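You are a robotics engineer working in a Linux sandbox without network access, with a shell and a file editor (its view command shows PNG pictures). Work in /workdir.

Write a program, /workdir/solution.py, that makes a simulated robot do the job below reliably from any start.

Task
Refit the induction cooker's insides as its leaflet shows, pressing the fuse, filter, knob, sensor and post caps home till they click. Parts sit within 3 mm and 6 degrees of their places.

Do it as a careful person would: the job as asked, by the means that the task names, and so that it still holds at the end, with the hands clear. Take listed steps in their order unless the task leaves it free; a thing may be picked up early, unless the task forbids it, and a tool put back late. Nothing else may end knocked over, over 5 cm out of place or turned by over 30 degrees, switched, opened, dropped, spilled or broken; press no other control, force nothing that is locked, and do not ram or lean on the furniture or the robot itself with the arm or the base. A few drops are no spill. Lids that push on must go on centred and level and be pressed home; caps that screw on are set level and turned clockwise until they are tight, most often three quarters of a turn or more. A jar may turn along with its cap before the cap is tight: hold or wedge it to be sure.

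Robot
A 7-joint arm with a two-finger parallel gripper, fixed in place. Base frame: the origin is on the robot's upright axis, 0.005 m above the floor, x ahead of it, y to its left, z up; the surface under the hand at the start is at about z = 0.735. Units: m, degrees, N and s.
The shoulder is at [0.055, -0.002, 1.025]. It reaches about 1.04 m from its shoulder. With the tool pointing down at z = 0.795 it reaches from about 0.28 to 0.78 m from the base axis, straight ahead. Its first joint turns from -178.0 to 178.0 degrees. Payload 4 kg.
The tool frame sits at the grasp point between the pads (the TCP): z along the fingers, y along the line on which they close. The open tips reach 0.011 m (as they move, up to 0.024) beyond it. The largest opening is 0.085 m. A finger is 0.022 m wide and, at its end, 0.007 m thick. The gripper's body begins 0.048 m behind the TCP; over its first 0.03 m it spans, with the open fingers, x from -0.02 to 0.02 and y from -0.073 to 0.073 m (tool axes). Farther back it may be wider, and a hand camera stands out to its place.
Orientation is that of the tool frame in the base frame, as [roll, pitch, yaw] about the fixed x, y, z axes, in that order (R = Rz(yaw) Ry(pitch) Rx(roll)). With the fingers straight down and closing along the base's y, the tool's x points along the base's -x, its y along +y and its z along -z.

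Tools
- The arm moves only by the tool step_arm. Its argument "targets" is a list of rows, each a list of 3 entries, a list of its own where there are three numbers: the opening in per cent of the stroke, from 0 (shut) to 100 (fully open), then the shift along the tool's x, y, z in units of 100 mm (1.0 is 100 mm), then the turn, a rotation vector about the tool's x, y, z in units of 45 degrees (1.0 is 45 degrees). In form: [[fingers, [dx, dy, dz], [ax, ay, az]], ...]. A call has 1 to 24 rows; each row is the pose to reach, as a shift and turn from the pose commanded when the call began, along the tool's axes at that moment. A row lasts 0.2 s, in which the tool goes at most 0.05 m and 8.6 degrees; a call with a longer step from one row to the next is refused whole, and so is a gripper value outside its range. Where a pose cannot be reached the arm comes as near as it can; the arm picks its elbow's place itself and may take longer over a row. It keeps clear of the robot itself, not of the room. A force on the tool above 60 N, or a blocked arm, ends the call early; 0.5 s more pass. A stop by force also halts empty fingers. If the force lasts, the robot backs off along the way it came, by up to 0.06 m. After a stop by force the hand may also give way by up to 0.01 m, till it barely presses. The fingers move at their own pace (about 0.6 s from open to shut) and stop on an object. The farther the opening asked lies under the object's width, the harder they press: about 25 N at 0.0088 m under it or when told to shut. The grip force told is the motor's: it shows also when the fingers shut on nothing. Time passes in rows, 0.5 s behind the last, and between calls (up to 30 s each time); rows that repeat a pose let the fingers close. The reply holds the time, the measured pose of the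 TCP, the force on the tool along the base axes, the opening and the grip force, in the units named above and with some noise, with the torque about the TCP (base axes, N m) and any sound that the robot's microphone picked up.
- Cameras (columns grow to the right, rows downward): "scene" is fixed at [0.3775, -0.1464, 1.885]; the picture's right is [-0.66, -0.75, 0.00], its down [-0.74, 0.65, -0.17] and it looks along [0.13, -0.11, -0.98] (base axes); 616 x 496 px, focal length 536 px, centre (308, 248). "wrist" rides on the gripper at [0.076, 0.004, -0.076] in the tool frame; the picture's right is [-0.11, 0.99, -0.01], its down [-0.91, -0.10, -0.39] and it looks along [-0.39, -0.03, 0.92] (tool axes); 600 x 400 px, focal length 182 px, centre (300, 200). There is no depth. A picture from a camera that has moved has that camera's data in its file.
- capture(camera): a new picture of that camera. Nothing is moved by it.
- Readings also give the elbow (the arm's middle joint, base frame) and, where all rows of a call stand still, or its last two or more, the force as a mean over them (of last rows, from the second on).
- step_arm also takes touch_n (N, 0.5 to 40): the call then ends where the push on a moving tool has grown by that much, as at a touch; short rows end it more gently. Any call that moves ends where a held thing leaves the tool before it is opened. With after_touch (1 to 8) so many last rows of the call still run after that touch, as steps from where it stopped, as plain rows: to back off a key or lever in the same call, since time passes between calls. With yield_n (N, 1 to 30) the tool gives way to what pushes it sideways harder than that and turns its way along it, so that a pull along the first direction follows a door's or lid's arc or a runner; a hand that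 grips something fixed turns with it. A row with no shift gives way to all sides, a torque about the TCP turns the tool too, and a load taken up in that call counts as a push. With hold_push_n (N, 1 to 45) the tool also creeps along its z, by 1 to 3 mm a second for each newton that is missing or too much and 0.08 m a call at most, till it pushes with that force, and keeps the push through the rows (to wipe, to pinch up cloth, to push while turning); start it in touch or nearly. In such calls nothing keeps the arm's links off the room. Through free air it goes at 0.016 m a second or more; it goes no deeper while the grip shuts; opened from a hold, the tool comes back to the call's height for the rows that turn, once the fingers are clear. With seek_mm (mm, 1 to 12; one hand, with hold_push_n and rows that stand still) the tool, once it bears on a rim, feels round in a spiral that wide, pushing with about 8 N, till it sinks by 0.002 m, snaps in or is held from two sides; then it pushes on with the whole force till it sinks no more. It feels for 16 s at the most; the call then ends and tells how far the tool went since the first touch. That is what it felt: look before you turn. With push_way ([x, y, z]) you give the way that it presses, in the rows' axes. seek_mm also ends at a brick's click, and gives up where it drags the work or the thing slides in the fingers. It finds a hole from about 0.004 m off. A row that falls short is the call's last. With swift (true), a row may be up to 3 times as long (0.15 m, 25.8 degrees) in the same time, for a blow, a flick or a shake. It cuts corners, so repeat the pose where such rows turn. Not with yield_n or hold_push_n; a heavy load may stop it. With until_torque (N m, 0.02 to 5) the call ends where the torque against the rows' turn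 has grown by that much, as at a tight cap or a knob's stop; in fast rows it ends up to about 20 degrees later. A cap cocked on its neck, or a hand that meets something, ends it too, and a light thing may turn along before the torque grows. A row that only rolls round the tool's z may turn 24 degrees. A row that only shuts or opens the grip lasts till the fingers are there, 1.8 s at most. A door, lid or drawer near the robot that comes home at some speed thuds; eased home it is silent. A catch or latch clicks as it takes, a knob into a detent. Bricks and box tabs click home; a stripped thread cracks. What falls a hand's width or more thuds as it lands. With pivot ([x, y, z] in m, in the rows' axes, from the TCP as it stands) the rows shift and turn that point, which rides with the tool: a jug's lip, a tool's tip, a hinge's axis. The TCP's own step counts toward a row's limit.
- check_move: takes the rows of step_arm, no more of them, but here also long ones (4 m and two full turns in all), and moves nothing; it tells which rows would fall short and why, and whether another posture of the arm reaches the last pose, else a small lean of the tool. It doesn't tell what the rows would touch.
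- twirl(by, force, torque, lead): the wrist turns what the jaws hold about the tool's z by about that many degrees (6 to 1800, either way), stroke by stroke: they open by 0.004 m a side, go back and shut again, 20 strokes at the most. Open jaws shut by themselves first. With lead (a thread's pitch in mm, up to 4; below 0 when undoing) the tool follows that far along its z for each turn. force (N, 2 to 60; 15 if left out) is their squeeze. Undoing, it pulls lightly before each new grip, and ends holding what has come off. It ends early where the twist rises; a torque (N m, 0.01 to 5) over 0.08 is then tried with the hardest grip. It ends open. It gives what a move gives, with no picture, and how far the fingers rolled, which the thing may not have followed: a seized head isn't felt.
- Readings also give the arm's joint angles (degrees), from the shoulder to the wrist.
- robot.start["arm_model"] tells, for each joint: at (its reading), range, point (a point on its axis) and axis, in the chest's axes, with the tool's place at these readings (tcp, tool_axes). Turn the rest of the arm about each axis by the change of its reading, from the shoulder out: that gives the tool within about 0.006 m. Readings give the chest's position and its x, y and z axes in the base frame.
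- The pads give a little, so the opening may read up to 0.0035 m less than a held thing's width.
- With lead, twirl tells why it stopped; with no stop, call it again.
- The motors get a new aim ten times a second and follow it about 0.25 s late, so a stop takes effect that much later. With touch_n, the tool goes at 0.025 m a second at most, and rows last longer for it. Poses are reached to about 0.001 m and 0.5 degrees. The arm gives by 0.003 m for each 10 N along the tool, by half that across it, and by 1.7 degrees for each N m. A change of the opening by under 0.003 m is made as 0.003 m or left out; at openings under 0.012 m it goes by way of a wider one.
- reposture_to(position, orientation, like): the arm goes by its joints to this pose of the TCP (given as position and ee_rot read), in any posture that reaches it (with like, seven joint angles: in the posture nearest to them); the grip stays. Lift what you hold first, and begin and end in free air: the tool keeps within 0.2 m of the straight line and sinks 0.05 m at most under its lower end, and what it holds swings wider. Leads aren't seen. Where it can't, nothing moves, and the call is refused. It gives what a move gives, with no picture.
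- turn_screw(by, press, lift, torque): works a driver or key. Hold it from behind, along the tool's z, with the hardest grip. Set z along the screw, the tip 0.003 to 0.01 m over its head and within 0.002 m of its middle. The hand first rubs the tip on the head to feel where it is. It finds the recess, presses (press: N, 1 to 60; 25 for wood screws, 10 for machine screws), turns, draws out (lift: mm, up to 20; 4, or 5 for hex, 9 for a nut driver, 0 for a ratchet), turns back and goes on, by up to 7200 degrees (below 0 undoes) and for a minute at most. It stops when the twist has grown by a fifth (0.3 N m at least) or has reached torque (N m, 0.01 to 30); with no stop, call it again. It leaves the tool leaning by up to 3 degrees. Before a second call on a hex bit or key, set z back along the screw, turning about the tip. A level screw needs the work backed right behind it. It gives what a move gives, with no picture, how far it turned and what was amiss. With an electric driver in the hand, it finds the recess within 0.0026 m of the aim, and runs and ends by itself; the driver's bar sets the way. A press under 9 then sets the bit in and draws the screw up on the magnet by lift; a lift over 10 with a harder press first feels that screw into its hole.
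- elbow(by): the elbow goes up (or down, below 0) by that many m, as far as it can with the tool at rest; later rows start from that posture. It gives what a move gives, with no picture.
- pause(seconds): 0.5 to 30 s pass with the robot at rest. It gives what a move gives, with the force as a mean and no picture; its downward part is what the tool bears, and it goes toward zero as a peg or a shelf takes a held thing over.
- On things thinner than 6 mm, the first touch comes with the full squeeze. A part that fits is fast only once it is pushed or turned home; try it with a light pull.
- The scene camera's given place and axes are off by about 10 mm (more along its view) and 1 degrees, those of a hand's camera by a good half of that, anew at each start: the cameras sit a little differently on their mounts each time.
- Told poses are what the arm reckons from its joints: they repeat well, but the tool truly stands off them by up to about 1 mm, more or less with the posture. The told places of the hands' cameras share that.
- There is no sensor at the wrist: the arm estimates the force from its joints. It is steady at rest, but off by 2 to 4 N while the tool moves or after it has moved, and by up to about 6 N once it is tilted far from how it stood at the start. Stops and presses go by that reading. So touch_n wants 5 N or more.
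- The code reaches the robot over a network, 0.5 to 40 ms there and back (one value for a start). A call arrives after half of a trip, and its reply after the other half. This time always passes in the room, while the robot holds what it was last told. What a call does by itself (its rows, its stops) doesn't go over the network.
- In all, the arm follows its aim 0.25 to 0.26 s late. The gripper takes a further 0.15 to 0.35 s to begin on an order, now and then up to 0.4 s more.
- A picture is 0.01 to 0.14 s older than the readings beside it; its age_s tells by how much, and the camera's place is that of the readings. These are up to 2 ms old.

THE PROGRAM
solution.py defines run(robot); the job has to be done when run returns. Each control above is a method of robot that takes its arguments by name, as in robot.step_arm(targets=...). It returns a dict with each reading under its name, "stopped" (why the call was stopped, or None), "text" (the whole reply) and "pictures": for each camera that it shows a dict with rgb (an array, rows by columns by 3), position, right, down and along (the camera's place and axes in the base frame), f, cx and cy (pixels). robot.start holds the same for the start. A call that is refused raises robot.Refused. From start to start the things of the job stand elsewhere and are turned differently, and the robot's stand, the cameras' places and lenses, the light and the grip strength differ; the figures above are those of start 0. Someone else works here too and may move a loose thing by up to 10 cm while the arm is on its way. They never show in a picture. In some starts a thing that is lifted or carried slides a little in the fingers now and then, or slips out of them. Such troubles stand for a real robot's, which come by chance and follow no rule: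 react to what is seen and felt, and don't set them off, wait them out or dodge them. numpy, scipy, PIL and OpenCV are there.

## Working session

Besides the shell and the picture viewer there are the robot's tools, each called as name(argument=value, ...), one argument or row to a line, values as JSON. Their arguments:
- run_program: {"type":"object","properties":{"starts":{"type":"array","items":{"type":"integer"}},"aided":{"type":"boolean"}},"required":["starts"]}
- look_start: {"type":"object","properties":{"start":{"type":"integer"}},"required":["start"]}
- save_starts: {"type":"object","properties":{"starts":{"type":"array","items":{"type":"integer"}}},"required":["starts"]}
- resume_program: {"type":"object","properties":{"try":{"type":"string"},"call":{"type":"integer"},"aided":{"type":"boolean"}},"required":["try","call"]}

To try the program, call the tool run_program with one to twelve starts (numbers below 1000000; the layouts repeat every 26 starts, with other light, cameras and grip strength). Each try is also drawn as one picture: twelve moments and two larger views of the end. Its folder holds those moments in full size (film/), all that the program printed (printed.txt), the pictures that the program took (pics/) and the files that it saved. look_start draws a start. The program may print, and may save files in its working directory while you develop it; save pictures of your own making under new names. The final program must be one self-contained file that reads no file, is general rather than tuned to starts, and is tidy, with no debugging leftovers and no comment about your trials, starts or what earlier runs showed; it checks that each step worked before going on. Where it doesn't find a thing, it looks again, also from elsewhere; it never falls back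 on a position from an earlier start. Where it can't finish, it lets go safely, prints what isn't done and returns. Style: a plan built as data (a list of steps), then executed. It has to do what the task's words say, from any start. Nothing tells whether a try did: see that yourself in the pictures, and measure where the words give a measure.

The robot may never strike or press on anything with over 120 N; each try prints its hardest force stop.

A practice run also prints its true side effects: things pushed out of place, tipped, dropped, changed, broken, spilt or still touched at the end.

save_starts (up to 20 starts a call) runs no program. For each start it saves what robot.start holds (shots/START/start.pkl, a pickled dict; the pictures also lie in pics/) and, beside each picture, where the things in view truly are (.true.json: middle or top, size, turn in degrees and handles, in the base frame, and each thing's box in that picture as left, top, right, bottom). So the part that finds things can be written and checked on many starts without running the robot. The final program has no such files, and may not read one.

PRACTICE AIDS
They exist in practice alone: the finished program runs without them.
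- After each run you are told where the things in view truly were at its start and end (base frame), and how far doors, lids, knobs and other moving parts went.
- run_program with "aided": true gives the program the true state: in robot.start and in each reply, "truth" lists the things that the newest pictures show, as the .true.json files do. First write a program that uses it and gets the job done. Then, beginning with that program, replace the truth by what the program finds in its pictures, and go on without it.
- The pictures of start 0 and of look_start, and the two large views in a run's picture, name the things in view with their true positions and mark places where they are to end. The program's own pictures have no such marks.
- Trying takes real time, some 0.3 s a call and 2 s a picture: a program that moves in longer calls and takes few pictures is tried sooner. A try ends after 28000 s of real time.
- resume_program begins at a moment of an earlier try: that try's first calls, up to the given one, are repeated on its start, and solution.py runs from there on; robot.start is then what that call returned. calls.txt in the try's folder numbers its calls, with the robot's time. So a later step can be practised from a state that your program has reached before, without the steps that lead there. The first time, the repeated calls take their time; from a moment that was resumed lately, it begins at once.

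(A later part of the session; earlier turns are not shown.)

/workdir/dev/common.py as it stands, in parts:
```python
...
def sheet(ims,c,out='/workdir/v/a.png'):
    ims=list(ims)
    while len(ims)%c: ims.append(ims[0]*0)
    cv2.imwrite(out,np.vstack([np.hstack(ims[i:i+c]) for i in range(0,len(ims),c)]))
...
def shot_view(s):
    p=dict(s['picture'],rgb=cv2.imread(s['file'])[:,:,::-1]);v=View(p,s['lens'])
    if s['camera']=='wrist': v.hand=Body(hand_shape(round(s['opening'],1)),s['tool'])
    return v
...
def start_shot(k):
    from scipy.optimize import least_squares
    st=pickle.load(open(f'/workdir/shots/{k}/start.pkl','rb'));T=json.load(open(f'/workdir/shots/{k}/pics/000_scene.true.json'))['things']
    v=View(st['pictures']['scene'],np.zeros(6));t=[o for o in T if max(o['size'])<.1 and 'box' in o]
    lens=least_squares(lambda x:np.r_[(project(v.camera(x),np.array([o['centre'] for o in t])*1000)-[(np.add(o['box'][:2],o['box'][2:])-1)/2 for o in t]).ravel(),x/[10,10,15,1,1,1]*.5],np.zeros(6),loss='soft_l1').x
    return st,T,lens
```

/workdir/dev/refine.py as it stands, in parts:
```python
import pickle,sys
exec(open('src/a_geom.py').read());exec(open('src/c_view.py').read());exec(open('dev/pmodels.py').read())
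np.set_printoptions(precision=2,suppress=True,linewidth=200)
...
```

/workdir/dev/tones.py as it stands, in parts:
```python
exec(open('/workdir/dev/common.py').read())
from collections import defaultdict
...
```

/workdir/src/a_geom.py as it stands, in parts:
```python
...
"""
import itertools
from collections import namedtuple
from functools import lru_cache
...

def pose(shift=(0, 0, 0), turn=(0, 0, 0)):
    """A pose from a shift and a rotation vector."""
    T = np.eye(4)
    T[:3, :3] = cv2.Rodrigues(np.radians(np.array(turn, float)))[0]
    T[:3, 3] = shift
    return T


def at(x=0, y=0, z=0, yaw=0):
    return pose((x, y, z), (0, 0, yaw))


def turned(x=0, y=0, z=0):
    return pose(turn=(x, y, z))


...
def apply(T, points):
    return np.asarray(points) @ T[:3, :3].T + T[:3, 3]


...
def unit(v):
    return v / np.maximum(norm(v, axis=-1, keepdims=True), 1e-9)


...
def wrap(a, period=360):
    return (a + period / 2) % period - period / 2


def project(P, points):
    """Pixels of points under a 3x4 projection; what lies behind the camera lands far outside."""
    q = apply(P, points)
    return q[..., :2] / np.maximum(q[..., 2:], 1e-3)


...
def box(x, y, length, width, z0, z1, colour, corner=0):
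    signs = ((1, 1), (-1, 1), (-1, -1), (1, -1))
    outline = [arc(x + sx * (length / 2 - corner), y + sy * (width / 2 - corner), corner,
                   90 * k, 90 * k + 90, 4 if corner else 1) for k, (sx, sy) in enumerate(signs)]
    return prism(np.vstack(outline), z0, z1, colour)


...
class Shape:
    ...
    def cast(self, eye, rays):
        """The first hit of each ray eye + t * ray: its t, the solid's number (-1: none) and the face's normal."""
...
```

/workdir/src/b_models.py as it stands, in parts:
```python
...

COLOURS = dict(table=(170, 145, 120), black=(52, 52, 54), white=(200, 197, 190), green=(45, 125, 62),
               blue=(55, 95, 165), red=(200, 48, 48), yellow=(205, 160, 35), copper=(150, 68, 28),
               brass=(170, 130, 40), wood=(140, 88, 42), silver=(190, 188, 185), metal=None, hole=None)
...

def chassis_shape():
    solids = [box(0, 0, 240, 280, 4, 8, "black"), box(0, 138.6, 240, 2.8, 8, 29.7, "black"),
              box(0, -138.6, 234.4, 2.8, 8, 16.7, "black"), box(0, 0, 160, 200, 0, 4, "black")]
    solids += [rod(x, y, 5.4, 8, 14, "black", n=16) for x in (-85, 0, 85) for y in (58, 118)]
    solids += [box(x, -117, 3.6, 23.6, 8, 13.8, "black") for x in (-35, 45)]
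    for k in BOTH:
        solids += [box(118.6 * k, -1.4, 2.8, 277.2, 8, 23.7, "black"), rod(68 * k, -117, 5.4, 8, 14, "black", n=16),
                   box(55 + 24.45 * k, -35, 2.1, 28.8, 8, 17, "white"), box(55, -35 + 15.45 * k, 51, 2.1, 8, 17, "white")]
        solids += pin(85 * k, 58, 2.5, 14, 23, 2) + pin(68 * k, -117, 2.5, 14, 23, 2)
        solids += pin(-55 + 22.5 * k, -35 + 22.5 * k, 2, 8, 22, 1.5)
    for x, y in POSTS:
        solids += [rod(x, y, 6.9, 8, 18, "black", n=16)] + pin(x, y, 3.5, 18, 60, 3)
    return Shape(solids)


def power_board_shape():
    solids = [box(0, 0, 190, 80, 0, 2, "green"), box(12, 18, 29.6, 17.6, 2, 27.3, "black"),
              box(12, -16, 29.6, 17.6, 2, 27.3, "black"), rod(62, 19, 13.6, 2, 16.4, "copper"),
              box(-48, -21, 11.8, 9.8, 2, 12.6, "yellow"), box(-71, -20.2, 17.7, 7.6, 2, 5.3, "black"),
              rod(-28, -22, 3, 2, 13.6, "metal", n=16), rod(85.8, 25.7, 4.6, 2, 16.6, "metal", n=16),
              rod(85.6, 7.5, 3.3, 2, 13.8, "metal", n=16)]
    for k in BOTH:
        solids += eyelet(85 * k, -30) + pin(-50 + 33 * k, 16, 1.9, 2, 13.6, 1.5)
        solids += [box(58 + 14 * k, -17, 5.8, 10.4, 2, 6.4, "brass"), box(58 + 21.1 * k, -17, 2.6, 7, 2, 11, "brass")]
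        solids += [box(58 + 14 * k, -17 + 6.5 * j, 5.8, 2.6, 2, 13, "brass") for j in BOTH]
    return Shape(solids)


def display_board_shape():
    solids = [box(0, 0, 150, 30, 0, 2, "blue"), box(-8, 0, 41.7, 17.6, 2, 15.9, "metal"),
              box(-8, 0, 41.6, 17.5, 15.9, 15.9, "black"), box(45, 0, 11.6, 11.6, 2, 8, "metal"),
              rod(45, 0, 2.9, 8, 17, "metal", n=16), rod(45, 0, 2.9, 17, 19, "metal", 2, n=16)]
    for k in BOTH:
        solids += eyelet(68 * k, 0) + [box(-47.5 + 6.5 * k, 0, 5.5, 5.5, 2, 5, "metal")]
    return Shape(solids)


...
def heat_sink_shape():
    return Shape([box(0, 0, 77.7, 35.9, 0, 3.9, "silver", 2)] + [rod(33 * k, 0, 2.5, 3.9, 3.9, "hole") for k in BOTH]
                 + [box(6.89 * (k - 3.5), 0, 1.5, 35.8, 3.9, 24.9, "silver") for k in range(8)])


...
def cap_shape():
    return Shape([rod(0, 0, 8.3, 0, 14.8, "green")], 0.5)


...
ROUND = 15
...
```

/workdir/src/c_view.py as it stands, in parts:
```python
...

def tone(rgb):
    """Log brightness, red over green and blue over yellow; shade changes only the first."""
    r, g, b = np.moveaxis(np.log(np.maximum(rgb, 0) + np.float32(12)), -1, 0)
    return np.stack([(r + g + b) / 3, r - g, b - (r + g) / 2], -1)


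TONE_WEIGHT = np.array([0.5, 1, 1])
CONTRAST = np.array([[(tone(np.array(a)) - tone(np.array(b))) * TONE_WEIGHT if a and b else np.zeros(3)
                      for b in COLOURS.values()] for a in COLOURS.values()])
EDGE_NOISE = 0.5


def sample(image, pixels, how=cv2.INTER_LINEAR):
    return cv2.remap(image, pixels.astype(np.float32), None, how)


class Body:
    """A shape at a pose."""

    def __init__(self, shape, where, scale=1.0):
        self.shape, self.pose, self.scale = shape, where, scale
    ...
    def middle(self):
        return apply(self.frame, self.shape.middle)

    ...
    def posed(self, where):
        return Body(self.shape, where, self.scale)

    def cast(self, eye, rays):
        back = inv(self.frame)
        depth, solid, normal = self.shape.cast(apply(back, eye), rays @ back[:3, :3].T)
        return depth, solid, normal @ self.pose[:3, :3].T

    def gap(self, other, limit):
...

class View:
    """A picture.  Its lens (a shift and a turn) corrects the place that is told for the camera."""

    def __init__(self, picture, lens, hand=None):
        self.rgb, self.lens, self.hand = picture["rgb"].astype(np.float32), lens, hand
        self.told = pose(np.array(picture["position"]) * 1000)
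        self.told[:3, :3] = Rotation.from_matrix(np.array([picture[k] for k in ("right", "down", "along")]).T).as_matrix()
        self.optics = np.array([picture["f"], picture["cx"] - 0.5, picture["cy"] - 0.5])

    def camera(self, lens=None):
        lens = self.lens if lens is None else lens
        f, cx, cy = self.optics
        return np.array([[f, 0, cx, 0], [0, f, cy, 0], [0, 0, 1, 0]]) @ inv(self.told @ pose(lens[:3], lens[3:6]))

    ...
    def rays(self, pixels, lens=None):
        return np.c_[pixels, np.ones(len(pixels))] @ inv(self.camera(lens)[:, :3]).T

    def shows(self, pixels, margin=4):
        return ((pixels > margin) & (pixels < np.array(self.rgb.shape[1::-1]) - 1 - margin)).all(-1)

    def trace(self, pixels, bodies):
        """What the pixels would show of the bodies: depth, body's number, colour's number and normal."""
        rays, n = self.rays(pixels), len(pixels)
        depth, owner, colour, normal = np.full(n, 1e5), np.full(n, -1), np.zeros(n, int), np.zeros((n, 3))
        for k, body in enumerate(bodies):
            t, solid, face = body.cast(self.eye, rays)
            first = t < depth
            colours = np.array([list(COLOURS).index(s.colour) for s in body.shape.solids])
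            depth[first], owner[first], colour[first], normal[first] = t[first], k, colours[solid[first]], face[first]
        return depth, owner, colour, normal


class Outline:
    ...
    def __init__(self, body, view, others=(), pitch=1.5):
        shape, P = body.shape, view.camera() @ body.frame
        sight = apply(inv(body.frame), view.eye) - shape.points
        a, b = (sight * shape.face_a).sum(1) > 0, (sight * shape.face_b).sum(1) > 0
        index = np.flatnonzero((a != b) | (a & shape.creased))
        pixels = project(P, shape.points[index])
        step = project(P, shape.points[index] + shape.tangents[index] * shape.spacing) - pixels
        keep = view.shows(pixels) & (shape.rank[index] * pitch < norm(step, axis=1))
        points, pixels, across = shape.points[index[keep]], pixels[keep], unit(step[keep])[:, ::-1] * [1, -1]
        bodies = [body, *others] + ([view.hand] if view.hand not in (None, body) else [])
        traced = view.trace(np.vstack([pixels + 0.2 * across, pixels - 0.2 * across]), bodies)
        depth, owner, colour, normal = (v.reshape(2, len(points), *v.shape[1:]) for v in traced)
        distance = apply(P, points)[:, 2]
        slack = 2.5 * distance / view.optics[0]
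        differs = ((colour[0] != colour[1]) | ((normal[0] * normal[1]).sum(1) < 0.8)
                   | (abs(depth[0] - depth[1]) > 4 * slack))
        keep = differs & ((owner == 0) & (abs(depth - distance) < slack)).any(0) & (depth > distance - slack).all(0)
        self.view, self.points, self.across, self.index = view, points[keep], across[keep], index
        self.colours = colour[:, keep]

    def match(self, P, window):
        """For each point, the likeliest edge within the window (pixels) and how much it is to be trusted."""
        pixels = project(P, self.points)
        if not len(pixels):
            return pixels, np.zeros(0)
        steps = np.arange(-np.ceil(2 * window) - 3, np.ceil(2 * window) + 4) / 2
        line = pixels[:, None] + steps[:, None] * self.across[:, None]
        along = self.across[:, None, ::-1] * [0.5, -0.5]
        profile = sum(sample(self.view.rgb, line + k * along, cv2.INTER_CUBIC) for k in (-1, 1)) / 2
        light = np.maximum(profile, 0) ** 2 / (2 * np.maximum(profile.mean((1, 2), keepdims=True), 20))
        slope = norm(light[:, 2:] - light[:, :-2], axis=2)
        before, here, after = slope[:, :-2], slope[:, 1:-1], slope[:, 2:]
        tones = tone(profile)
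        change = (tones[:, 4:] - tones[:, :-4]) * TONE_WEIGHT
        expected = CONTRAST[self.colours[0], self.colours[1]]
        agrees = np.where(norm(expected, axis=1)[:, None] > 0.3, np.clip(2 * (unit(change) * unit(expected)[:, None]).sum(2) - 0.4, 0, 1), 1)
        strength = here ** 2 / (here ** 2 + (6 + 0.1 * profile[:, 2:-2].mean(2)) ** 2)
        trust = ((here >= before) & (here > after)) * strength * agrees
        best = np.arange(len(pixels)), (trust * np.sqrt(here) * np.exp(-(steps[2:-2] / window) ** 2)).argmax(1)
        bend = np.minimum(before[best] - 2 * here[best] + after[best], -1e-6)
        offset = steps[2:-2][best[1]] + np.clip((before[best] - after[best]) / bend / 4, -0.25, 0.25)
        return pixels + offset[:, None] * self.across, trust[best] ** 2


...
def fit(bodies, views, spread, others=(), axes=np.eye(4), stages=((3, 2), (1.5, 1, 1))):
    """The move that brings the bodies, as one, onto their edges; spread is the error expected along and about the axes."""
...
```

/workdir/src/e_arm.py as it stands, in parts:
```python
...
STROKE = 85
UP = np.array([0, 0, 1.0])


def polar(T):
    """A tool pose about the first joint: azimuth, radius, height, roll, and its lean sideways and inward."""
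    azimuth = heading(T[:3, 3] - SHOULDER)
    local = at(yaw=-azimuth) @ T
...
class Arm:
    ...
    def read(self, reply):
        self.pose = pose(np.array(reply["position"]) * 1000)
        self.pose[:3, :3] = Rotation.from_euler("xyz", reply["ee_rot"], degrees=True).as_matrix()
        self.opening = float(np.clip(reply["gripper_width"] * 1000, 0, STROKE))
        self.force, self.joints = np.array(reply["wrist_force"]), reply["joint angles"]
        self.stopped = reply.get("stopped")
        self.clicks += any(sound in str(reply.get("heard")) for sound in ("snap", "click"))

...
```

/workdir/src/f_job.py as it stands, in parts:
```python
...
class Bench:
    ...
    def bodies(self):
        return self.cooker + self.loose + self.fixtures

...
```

```bash
cd /workdir && python - <<'E'
s=open('src/b_models.py').read()
a=s.index('COLOURS = dict');b=s.index('POSTS =')
s=s[:a]+'''COLOURS = dict(table=(146, 129, 99), black=(48, 45, 41), slate=(68, 65, 59), white=(212, 204, 186), green=(52, 90, 52),
               lime=(58, 142, 72), navy=(58, 76, 110), blue=(72, 108, 150), red=(175, 54, 48), yellow=(190, 158, 36),
               copper=(110, 50, 18), brass=(150, 115, 36), wood=(135, 94, 56), metal=(160, 155, 141), hole=(36, 33, 30))
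'''+s[b:]
s=s.replace('"silver"','"metal"')
a=s.index('def chassis_shape');b=s.index('def power_board_shape')
s=s[:a]+s[a:b].replace('"black"','"slate"')+s[b:]
s=s.replace('box(0, 0, 150, 30, 0, 2, "blue")','box(0, 0, 150, 30, 0, 2, "navy")').replace('14.8, "green")','14.8, "lime")')
open('src/b_models.py','w').write(s)

s=open('src/c_view.py').read()
a=s.index('def tone');b=s.index('def sample')
s=s[:a]+'''def tone(rgb):
    """Log brightness (halved), red over green and blue over yellow; shade changes only the first."""
    r, g, b = np.moveaxis(np.log(np.maximum(np.float32(rgb), 0) + 12), -1, 0)
    return np.stack([(r + g + b) / 6, r - g, b - (r + g) / 2], -1)


TONES = tone(list(COLOURS.values()))
VAGUE = np.isin(list(COLOURS), ("metal", "hole"))
SIDE_SHADE = 0.27
EDGE_NOISE = 0.5


class Camera:
    """What is learnt about a camera: the shift and turn that correct its told place, and how it shows colours."""

    def __init__(self):
        self.lens, self.tones = np.zeros(6), TONES.copy()


'''+s[b:]
a=s.index('class View');b=s.index('        self.told = pose')
s=s[:a]+'''class View:
    """A picture, with the hand as it stood if that is in it."""

    def __init__(self, picture, camera, hand=None):
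        self.rgb, self.lens, self.tones, self.hand = np.float32(picture["rgb"]), camera.lens, camera.tones, hand
'''+s[b:]
s=s.replace('''            colours = np.array([list(COLOURS).index(s.colour) for s in body.shape.solids])
            depth[first], owner[first], colour[first], normal[first] = t[first], k, colours[solid[first]], face[first]
''','''            depth[first], owner[first], colour[first], normal[first] = t[first], k, paint[first], face[first]
''').replace("t, solid, face = body.cast","t, paint, face = body.cast")
s=s.replace('''        return depth, solid, normal @ self.pose[:3, :3].T
''','''        colours = np.array([list(COLOURS).index(s.colour) for s in self.shape.solids])
        return depth, colours[solid], normal @ self.pose[:3, :3].T
''')
s=s.replace('''        self.view, self.points, self.across, self.index = view, points[keep], across[keep], index
        self.colours = colour[:, keep]
''','''        self.view, self.points, self.across = view, points[keep], across[keep]
        self.contrast = np.subtract(*view.tones[colour[:, keep]])
        self.plain = (norm(self.contrast, axis=1) > 0.25) & ~VAGUE[colour[:, keep]].any(0)
''')
a=s.index('        change = (tones[:, 4:]');b=s.index('        strength = here')
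s=s[:a]+'''        alike = (unit(tones[:, 4:] - tones[:, :-4]) * unit(self.contrast)[:, None]).sum(2)
        agrees = np.where(self.plain[:, None], np.clip(2 * alike - 0.4, 0, 1), min(1, 1.5 / window))
'''+s[b:]
open('src/c_view.py','w').write(s)
E
cat > src/d_find.py <<'E'


# ---------------------------------------------------------------- finding things

Patch = namedtuple("Patch", "points tones inside")
Find = namedtuple("Find", "score likeness support body")


def grid(*axes):
    return np.stack(np.meshgrid(*axes), -1).reshape(-1, len(axes))


def with_rim(mask, width):
    return cv2.distanceTransform(np.uint8(~mask), cv2.DIST_L2, 3).ravel() <= width


def plumb(body, spots, side=1):
    """The height and colour of a body over these (x, y), seen from above (side 1) or below (-1)."""
    far = np.r_[body.middle[:2], side * 1e5]
    depth, colour, _ = body.cast(far, (np.c_[spots, np.zeros(len(spots))] - far) / 1e5)
    return side * (1e5 - np.minimum(depth, 2e5)), colour


def breadth(body):
    return np.median(body.shape.high - body.shape.low) * body.scale


class Search:
    """Seeks things in what a picture shows beyond the known bodies."""

    def __init__(self, view, known=()):
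        self.view, self.known = view, list(known)
        rows, columns = view.rgb.shape[:2]
        pixels = grid(np.arange(0.5, columns, 2), np.arange(0.5, rows, 2))
        depth, tones = self.render(pixels, self.known + [view.hand] * bool(view.hand))
        self.background = cv2.resize(np.float32(np.c_[tones, depth]).reshape((rows + 1) // 2, -1, 4), (columns, rows),
                                     interpolation=cv2.INTER_NEAREST)
        self.unexplained = tone(cv2.GaussianBlur(view.rgb, (0, 0), 0.6)) - self.background[..., :3]

    def render(self, pixels, bodies):
        depth, owner, colour, normal = self.view.trace(pixels, bodies)
        return depth, self.view.tones[colour] - np.outer((owner >= 0) * (1 - abs(normal[:, 2])), (SIDE_SHADE, 0, 0))

    def plan_patch(self, body):
        """Points on and around a body, as from straight above."""
        low, high = body.corners.min(0), body.corners.max(0)
        pitch = np.sqrt(breadth(body) * 0.6)
        xs, ys = (np.arange(low[k] - 2.5 * pitch, high[k] + 3 * pitch, pitch) for k in (0, 1))
        (top, colour), (bottom, _) = (plumb(body, grid(xs, ys), side) for side in (1, -1))
        inside = top > bottom
        keep = with_rim(inside.reshape(len(ys), -1), 2)
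        heights = NearestNDInterpolator(grid(xs, ys)[inside], (top + bottom)[inside] / 2)(grid(xs, ys))
        return Patch(np.c_[grid(xs, ys), heights][keep] - body.middle, self.view.tones[colour[keep]], inside[keep])

    def seen_patch(self, body):
        """Points on and around a body, as this picture would show it."""
        view = self.view
        corners = np.clip(project(view.camera(), body.corners), -100, 700)
        low, high, distance = corners.min(0), corners.max(0), apply(view.camera(), body.middle)[2]
        pitch = max(1, np.sqrt((high - low).prod()) / 32)
        rim = max(2.5 * pitch, np.sqrt(breadth(body)) * view.optics[0] / max(distance, 50))
        xs, ys = (np.arange(low[k] - rim, high[k] + rim, pitch) for k in (0, 1))
        depth, tones = self.render(grid(xs, ys), [body])
        inside = depth < 1e4
        keep = with_rim(inside.reshape(len(ys), -1), rim / pitch) | ~inside.any()
        points = view.eye + view.rays(grid(xs, ys)) * np.where(inside, depth, distance)[:, None]
        return Patch(points[keep] - body.middle, tones[keep], inside[keep])

    def likeness(self, patch, places):
        """For each place (x, y, z, turn), how well the patch accounts for the picture there: at best 1."""
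        if len(places) > 1000:
            return np.hstack([self.likeness(patch, part) for part in np.array_split(places, len(places) // 500)])
        frames = np.zeros((len(places), 4, 4))
        frames[:, :3, :3] = Rotation.from_rotvec(places[:, 3:] * UP, degrees=True).as_matrix()
        frames[:, :3, 3], frames[:, 3, 3] = places[:, :3], 1
        u, v, depth = np.float32(self.view.camera() @ frames).swapaxes(0, 1) @ np.float32(np.c_[patch.points, patch.inside * 0 + 1].T)
        depth = np.maximum(depth, 10)
        seen = cv2.remap(self.unexplained, u / depth, v / depth, cv2.INTER_LINEAR)
        behind = cv2.remap(self.background, u / depth, v / depth, cv2.INTER_NEAREST)
        visible = np.float32(depth < behind[..., 3] + 2)
        own, count = visible * patch.inside, visible.sum(1) + 1e-3
        alike, total = 0, 0.002 * count
        for k, allowance in enumerate((0.95, 0.75, 0.75)):
            a, b = seen[..., k] * visible, (np.float32(patch.tones[:, k]) - behind[..., k]) * own
            sum_a, sum_b = a.sum(1), b.sum(1)
            alike += 2 * ((a * b).sum(1) - allowance * sum_a * sum_b / count)
            total += (a * a + b * b).sum(1) - allowance * (sum_a ** 2 + sum_b ** 2) / count
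        return alike / total * np.minimum(1, own.sum(1) / (0.5 * patch.inside.sum() + 1e-3))

    def climb(self, patch, place, steps):
        for shrink in (1, 1, 0.5, 0.25, 0.125):
            places = place + grid(*[(-step, 0, step) if step else (0,) for step in steps]) * shrink
            scores = self.likeness(patch, places)
            place = places[scores.argmax()]
        return scores.max(), place

    def judge(self, body, spread):
        """Fit a body that is nearly in place to its edges, and tell how well it matches the picture."""
        move, support = fit([body], [self.view], spread, self.known)
        body = body.posed(move @ body.pose)
        likeness = self.likeness(self.seen_patch(body), np.r_[body.middle, 0][None])[0]
        return Find(likeness + support, likeness, support, body)

    def find(self, body, period, area, count=6):
        """The best matches of a body, turned about the upright and shifted to any of the places that area(step) lists."""
        step = min(breadth(body) / 3, 25)
        turn = 0 if period <= ROUND else min(np.degrees(step / body.radius), 20)
        patch, steps = self.plan_patch(body), np.array([step, step, 0, turn])
        spots, turns = area(step) + (0, 0, body.middle[2]), np.arange(0, period, turn or period)
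        places = np.c_[np.repeat(spots, len(turns), 0), np.tile(turns, len(spots))]
        places = places[self.view.shows(project(self.view.camera(), places[:, :3]), -60)]
        places, peaks = places[np.argsort(-self.likeness(patch, places))[:5000]] if len(places) else places, []
        while len(places) and len(peaks) < 4 * count:
            peaks.append(self.climb(patch, places[0], steps / 2))
            places = places[~self.same(places, places[0], step, period)]

        def put(body, place):
            return body.posed(at(*place) @ pose(-body.middle) @ body.pose)

        finds, places = [], np.array([place for _, place in sorted(peaks, key=lambda peak: -peak[0])])
        while len(places) and len(finds) < count:
            rough = put(body, places[0])
            close = put(rough, self.climb(self.seen_patch(rough), np.r_[rough.middle, 0], steps / 2)[1])
            finds.append(self.judge(close, (10, 10, 0.01, 0.01, 0.01, 10 if turn else 0.01)))
            places = places[~self.same(places, places[0], step, period)]
        return sorted(finds, key=lambda f: -f.score)

    @staticmethod
    def same(places, place, step, period):
        return (norm((places - place)[:, :2], axis=1) < 2.5 * step) & (abs(wrap(places[:, 3] - place[3], period)) < 30)
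E
python - <<'E'
s=open('/workdir/src/a_geom.py').read()
s=s.replace("from scipy.optimize import least_squares\n","from scipy.interpolate import NearestNDInterpolator\n").replace("import itertools\n","")
s=s.replace("poses\n\ndef pose","poses\n\nUP = np.array([0, 0, 1.0])\n\n\ndef pose")
open('/workdir/src/a_geom.py','w').write(s)
s=open('/workdir/src/e_arm.py').read().replace("UP = np.array([0, 0, 1.0])\n","")
open('/workdir/src/e_arm.py','w').write(s)
s=open('/workdir/dev/common.py').read()
s=s.replace("v=View(p,s['lens'])","v=View(p,cam(s['lens'],s.get('tones')))").replace("View(st['pictures']['scene'],np.zeros(6))","View(st['pictures']['scene'],Camera())")
s+='''def cam(lens,tones=None):
    c=Camera();c.lens[:]=lens
    if tones is not None: c.tones[:]=tones
    return c
'''
open('/workdir/dev/common.py','w').write(s)
E
cat > dev/leaf3.py <<'E'
exec(open('/workdir/dev/common.py').read())
# rectify the leaflet of start 7 from calibrated wrist views
st,L=pickle.load(open('runs/006_start7/log.pkl','rb'));c=cam([7.99,-.37,9.01,.37,-.22,-.06]);ims=[]
F=at(704,-612,881,-132+90+180+-0)
V=[View(l['pictures']['wrist'],c) for l in L if 'wrist' in l['pictures']]
V=[V[i] for i in(1,9,10)]+[View(L[1]['pictures']['scene'],cam(start_shot(7)[2]))]
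F=at(704,-612,881,-132)@turned(x=59)
for v in V:
    g=grid(np.arange(-230,230.,.7),-np.arange(-170,170.,.7));px=project(v.camera()@F,np.c_[g,np.zeros(len(g))]).reshape(-1,658,2)
    ims.append(sample(v.rgb,px)[:,:,::-1].astype(np.uint8))
sheet(ims,2)
E
export OMP_NUM_THREADS=1; python dev/leaf3.py; cat dev/leaf2.py | head -20
```

```text
import sys;sys.argv=['','runs/005_start18']
import io,contextlib
with contextlib.redirect_stdout(io.StringIO()): exec(open('dev/ba.py').read())
Y=X[(X[:,2]>770)&(X[:,0]>700)&(X[:,0]<1000)&(abs(X[:,1]+100)<350)];best=0
rg=np.random.default_rng(0)
for _ in range(500):
    a=Y[rg.choice(len(Y),3,False)];nn=np.cross(a[1]-a[0],a[2]-a[0]);nn/=np.linalg.norm(nn);i=abs((Y-a[0])@nn)<2
    if i.sum()>best: best=i.sum();I=i
c=Y[I].mean(0);nn=np.linalg.svd(Y[I]-c)[2][2];nn*=np.sign(nn[2]);print(best,c,nn,np.degrees(np.arccos(nn[2])))
ex=np.cross([0,0,1],nn);ex/=np.linalg.norm(ex);ey=np.cross(nn,ex);c=c-ey*(c[2]-734)/ey[2];print(c,np.degrees(np.arctan2(ex[1],ex[0])))
Cc,Rc=cams(g,e);x,y=np.meshgrid(np.arange(-350,350,.5),np.arange(380,-20,-.5));P=c+x[...,None]*ex+y[...,None]*ey;num=0;den=1e-9
for v,cc,rr in zip(V,Cc,Rc):
    q=(P-cc)@rr;u=(q[...,:2]/np.maximum(q[...,2:],1)*(f+g[6])+[299.5,199.5]+g[7:9]).astype(np.float32)
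    w=cv2.remap(mask,u,None,0)[...,None]*(max(0,(cc-c)@nn)/np.linalg.norm(q,axis=2,keepdims=True)**3*1e5)**3
    num=num+w*cv2.remap(v['rgb'],u,None,2);den=den+w
im=(num/den)[:,:,::-1].astype(np.uint8).copy()
for a in range(-350,350,50):
    cv2.putText(im,str(a),((a+350)*2,12),0,.4,(0,0,255));cv2.putText(im,str(a),(0,(380-a)*2),0,.4,(0,0,255))
    for b in range(0,380,50): cv2.circle(im,((a+350)*2,(380-b)*2),2,(0,0,255),-1)
cv2.imwrite('v/b.png',im)
```

View /workdir/v/a.png

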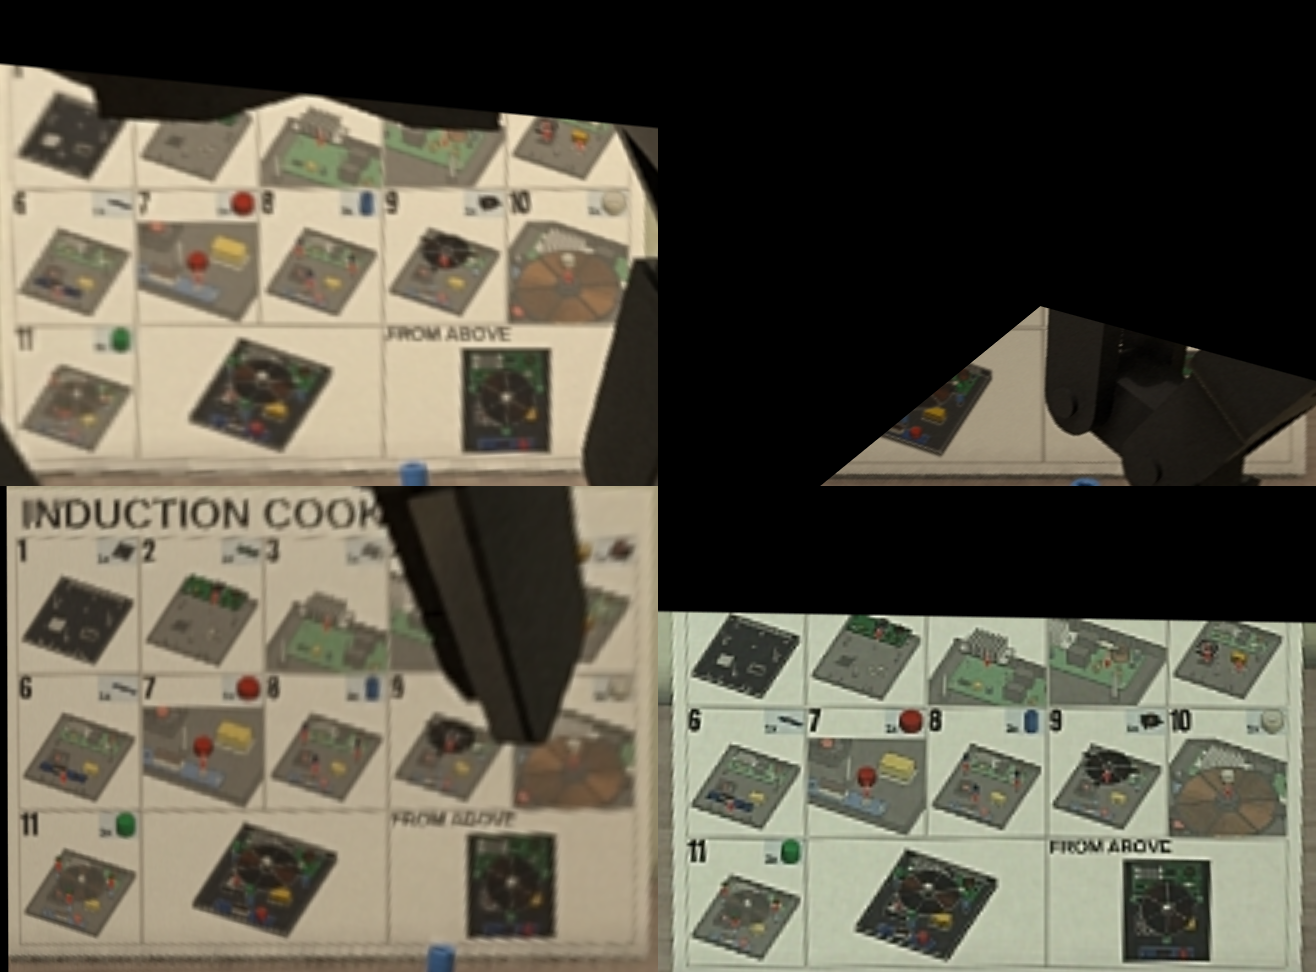

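```bash
cd /workdir && wc -l src/*.py dev/*.py && cat src/a_geom.py
```

```text
  166 src/a_geom.py
  188 src/b_models.py
  194 src/c_view.py
  130 src/d_find.py
  104 src/e_arm.py
  242 src/f_job.py
   42 dev/aided.py
   45 dev/ba.py
   40 dev/cal1.py
   21 dev/cal2.py
   12 dev/clips.py
   43 dev/common.py
   16 dev/crop.py
   14 dev/hand1.py
   42 dev/hand2.py
   27 dev/hooks.py
    9 dev/lay.py
   13 dev/leaf.py
   20 dev/leaf2.py
   11 dev/leaf3.py
   15 dev/mont.py
   29 dev/ortho.py
   57 dev/pmodels.py
   48 dev/refine.py
   14 dev/sheet.py
    6 dev/show.py
   18 dev/tab.py
   24 dev/tones.py
   52 dev/xlib.py
 1642 total
"""Refit the insides of an induction cooker in the order of its leaflet.

Every part has a solid model that is fitted to the edges in the cameras' pictures: on the table, in the
fingers and in its seat.  The job is the list PLAN, which run() works through step by step.
Lengths are in mm, angles in degrees and forces in N; poses are 4x4 matrices.
"""
from collections import namedtuple
from functools import lru_cache

import cv2
import numpy as np
from numpy.linalg import inv, norm
from scipy.interpolate import NearestNDInterpolator
from scipy.spatial.transform import Rotation


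class Trouble(Exception):
    """A step did not go as planned."""


# ---------------------------------------------------------------- poses

UP = np.array([0, 0, 1.0])


def pose(shift=(0, 0, 0), turn=(0, 0, 0)):
    """A pose from a shift and a rotation vector."""
    T = np.eye(4)
    T[:3, :3] = cv2.Rodrigues(np.radians(np.array(turn, float)))[0]
    T[:3, 3] = shift
    return T


def at(x=0, y=0, z=0, yaw=0):
    return pose((x, y, z), (0, 0, yaw))


def turned(x=0, y=0, z=0):
    return pose(turn=(x, y, z))


def turn_of(T):
    return Rotation.from_matrix(T[:3, :3]).as_rotvec(degrees=True)


def apply(T, points):
    return np.asarray(points) @ T[:3, :3].T + T[:3, 3]


def shifted(T, by):
    return pose(by) @ T


def unit(v):
    return v / np.maximum(norm(v, axis=-1, keepdims=True), 1e-9)


def heading(v):
    return np.degrees(np.arctan2(v[1], v[0]))


def angle(u, v):
    return np.degrees(np.arccos(np.clip(np.dot(u, v), -1, 1)))


def wrap(a, period=360):
    return (a + period / 2) % period - period / 2


def project(P, points):
    """Pixels of points under a 3x4 projection; what lies behind the camera lands far outside."""
    q = apply(P, points)
    return q[..., :2] / np.maximum(q[..., 2:], 1e-3)


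# ---------------------------------------------------------------- solid models

Solid = namedtuple("Solid", "bottom top colour")


def prism(outline, z0, z1, colour, top=None):
    """A convex solid over a counter-clockwise outline; with no height, it is a mark on a face."""
    rings = [np.c_[ring, np.full(len(outline), float(z))]
             for ring, z in ((outline, z0), (outline if top is None else top, z1))]
    return Solid(*rings, colour)


def arc(x, y, r, first=0, last=345, n=24):
    a = np.radians(np.linspace(first, last, n))
    return np.c_[x + r * np.cos(a), y + r * np.sin(a)]


def box(x, y, length, width, z0, z1, colour, corner=0):
    signs = ((1, 1), (-1, 1), (-1, -1), (1, -1))
    outline = [arc(x + sx * (length / 2 - corner), y + sy * (width / 2 - corner), corner,
                   90 * k, 90 * k + 90, 4 if corner else 1) for k, (sx, sy) in enumerate(signs)]
    return prism(np.vstack(outline), z0, z1, colour)


def rod(x, y, r, z0, z1, colour, top_r=None, n=24):
    rings = [arc(x, y, radius * (1 + 3.3 / n ** 2), 0, 360 - 360 / n, n) for radius in (r, top_r or r)]
    return prism(rings[0], z0, z1, colour, rings[1])


def moved(T, *solids):
    return [Solid(apply(T, s.bottom), apply(T, s.top), s.colour) for s in solids]


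class Shape:
    """A union of convex solids, with points sampled along its edges."""

    def __init__(self, solids, spacing=1.0):
        self.solids, self.spacing = solids, spacing
        self.planes, edges = [], []
        for bottom, top, _ in solids:
            up = unit(np.cross(bottom, np.roll(bottom, -1, 0)).sum(0))
            is_mark = np.allclose(bottom, top)
            top = top + up * 0.02 * is_mark
            sides = unit(np.cross(np.roll(bottom, -1, 0) - bottom, top - bottom))
            self.planes.append(np.c_[np.vstack([sides, up, -up]),
                                     np.r_[(sides * bottom).sum(1), up @ top[0], -up @ bottom[0]]])
            for k in range(len(bottom)):
                edges.append((top[k - 1], top[k], up, up if is_mark else sides[k - 1]))
                if not is_mark:
                    edges += [(bottom[k - 1], bottom[k], -up, sides[k - 1]), (bottom[k], top[k], sides[k - 1], sides[k])]
        self.edges = np.array(edges)
        lengths = norm(self.edges[:, 1] - self.edges[:, 0], axis=1)
        along = np.interp(np.arange(spacing / 2, lengths.sum(), spacing), np.r_[0, lengths.cumsum()],
                          np.arange(len(lengths) + 1))
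        self.along = along
        first, last, self.face_a, self.face_b = self.edges[np.minimum(along.astype(int), len(edges) - 1)].swapaxes(0, 1)
        self.points = first + (last - first) * (along % 1)[:, None]
        self.tangents = unit(last - first)
        self.creased = abs((self.face_a * self.face_b).sum(1) - 0.9) > 0.09999
        self.rank = np.arange(len(along)) * 0.618034 % 1
        self.sparse = self.points[::max(1, round(2 / spacing))]
        corners = [np.vstack(s[:2]) for s in solids]
        self.boxes = np.array([(c.min(0), c.max(0)) for c in corners])
        self.centres = np.array([c.mean(0) for c in corners])
        self.radii = np.array([norm(c - c.mean(0), axis=1).max() for c in corners])
        self.corners = np.vstack(corners)
        self.low, self.high = self.corners.min(0), self.corners.max(0)
        self.middle = (self.low + self.high) / 2

    def cast(self, eye, rays):
        """The first hit of each ray eye + t * ray: its t, the solid's number (-1: none) and the face's normal."""
        depth, solid, normal = np.full(len(rays), np.inf), np.full(len(rays), -1), np.zeros((len(rays), 3))
        to_centre = self.centres - eye
        near = (to_centre @ unit(rays).T) ** 2 > ((to_centre ** 2).sum(1) - self.radii ** 2)[:, None]
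        for k in np.flatnonzero(near.any(1)):
            index, planes = np.flatnonzero(near[k]), self.planes[k]
            slope = rays[index] @ planes[:, :3].T + 1e-12
            t = (planes[:, 3] - planes[:, :3] @ eye) / slope
            entries = np.where(slope < 0, t, 0)
            enter = entries.max(1)
            hit = (enter > 0) & (enter < np.where(slope > 0, t, np.inf).min(1)) & (enter < depth[index])
            index = index[hit]
            depth[index], solid[index], normal[index] = enter[hit], k, planes[entries[hit].argmax(1), :3]
        return depth, solid, normal

    def gap(self, points, limit):
        """How far the nearest of the points stays from the shape (below 0: inside), up to limit."""
        points = points[((points > self.low - limit) & (points < self.high + limit)).all(1)]
        near = ((points > self.boxes[:, :1] - limit) & (points < self.boxes[:, 1:] + limit)).all(2)
        return min([limit] + [(points[inside] @ planes[:, :3].T - planes[:, 3]).max(1).min()
                              for planes, inside in zip(self.planes, near) if inside.any()])
```

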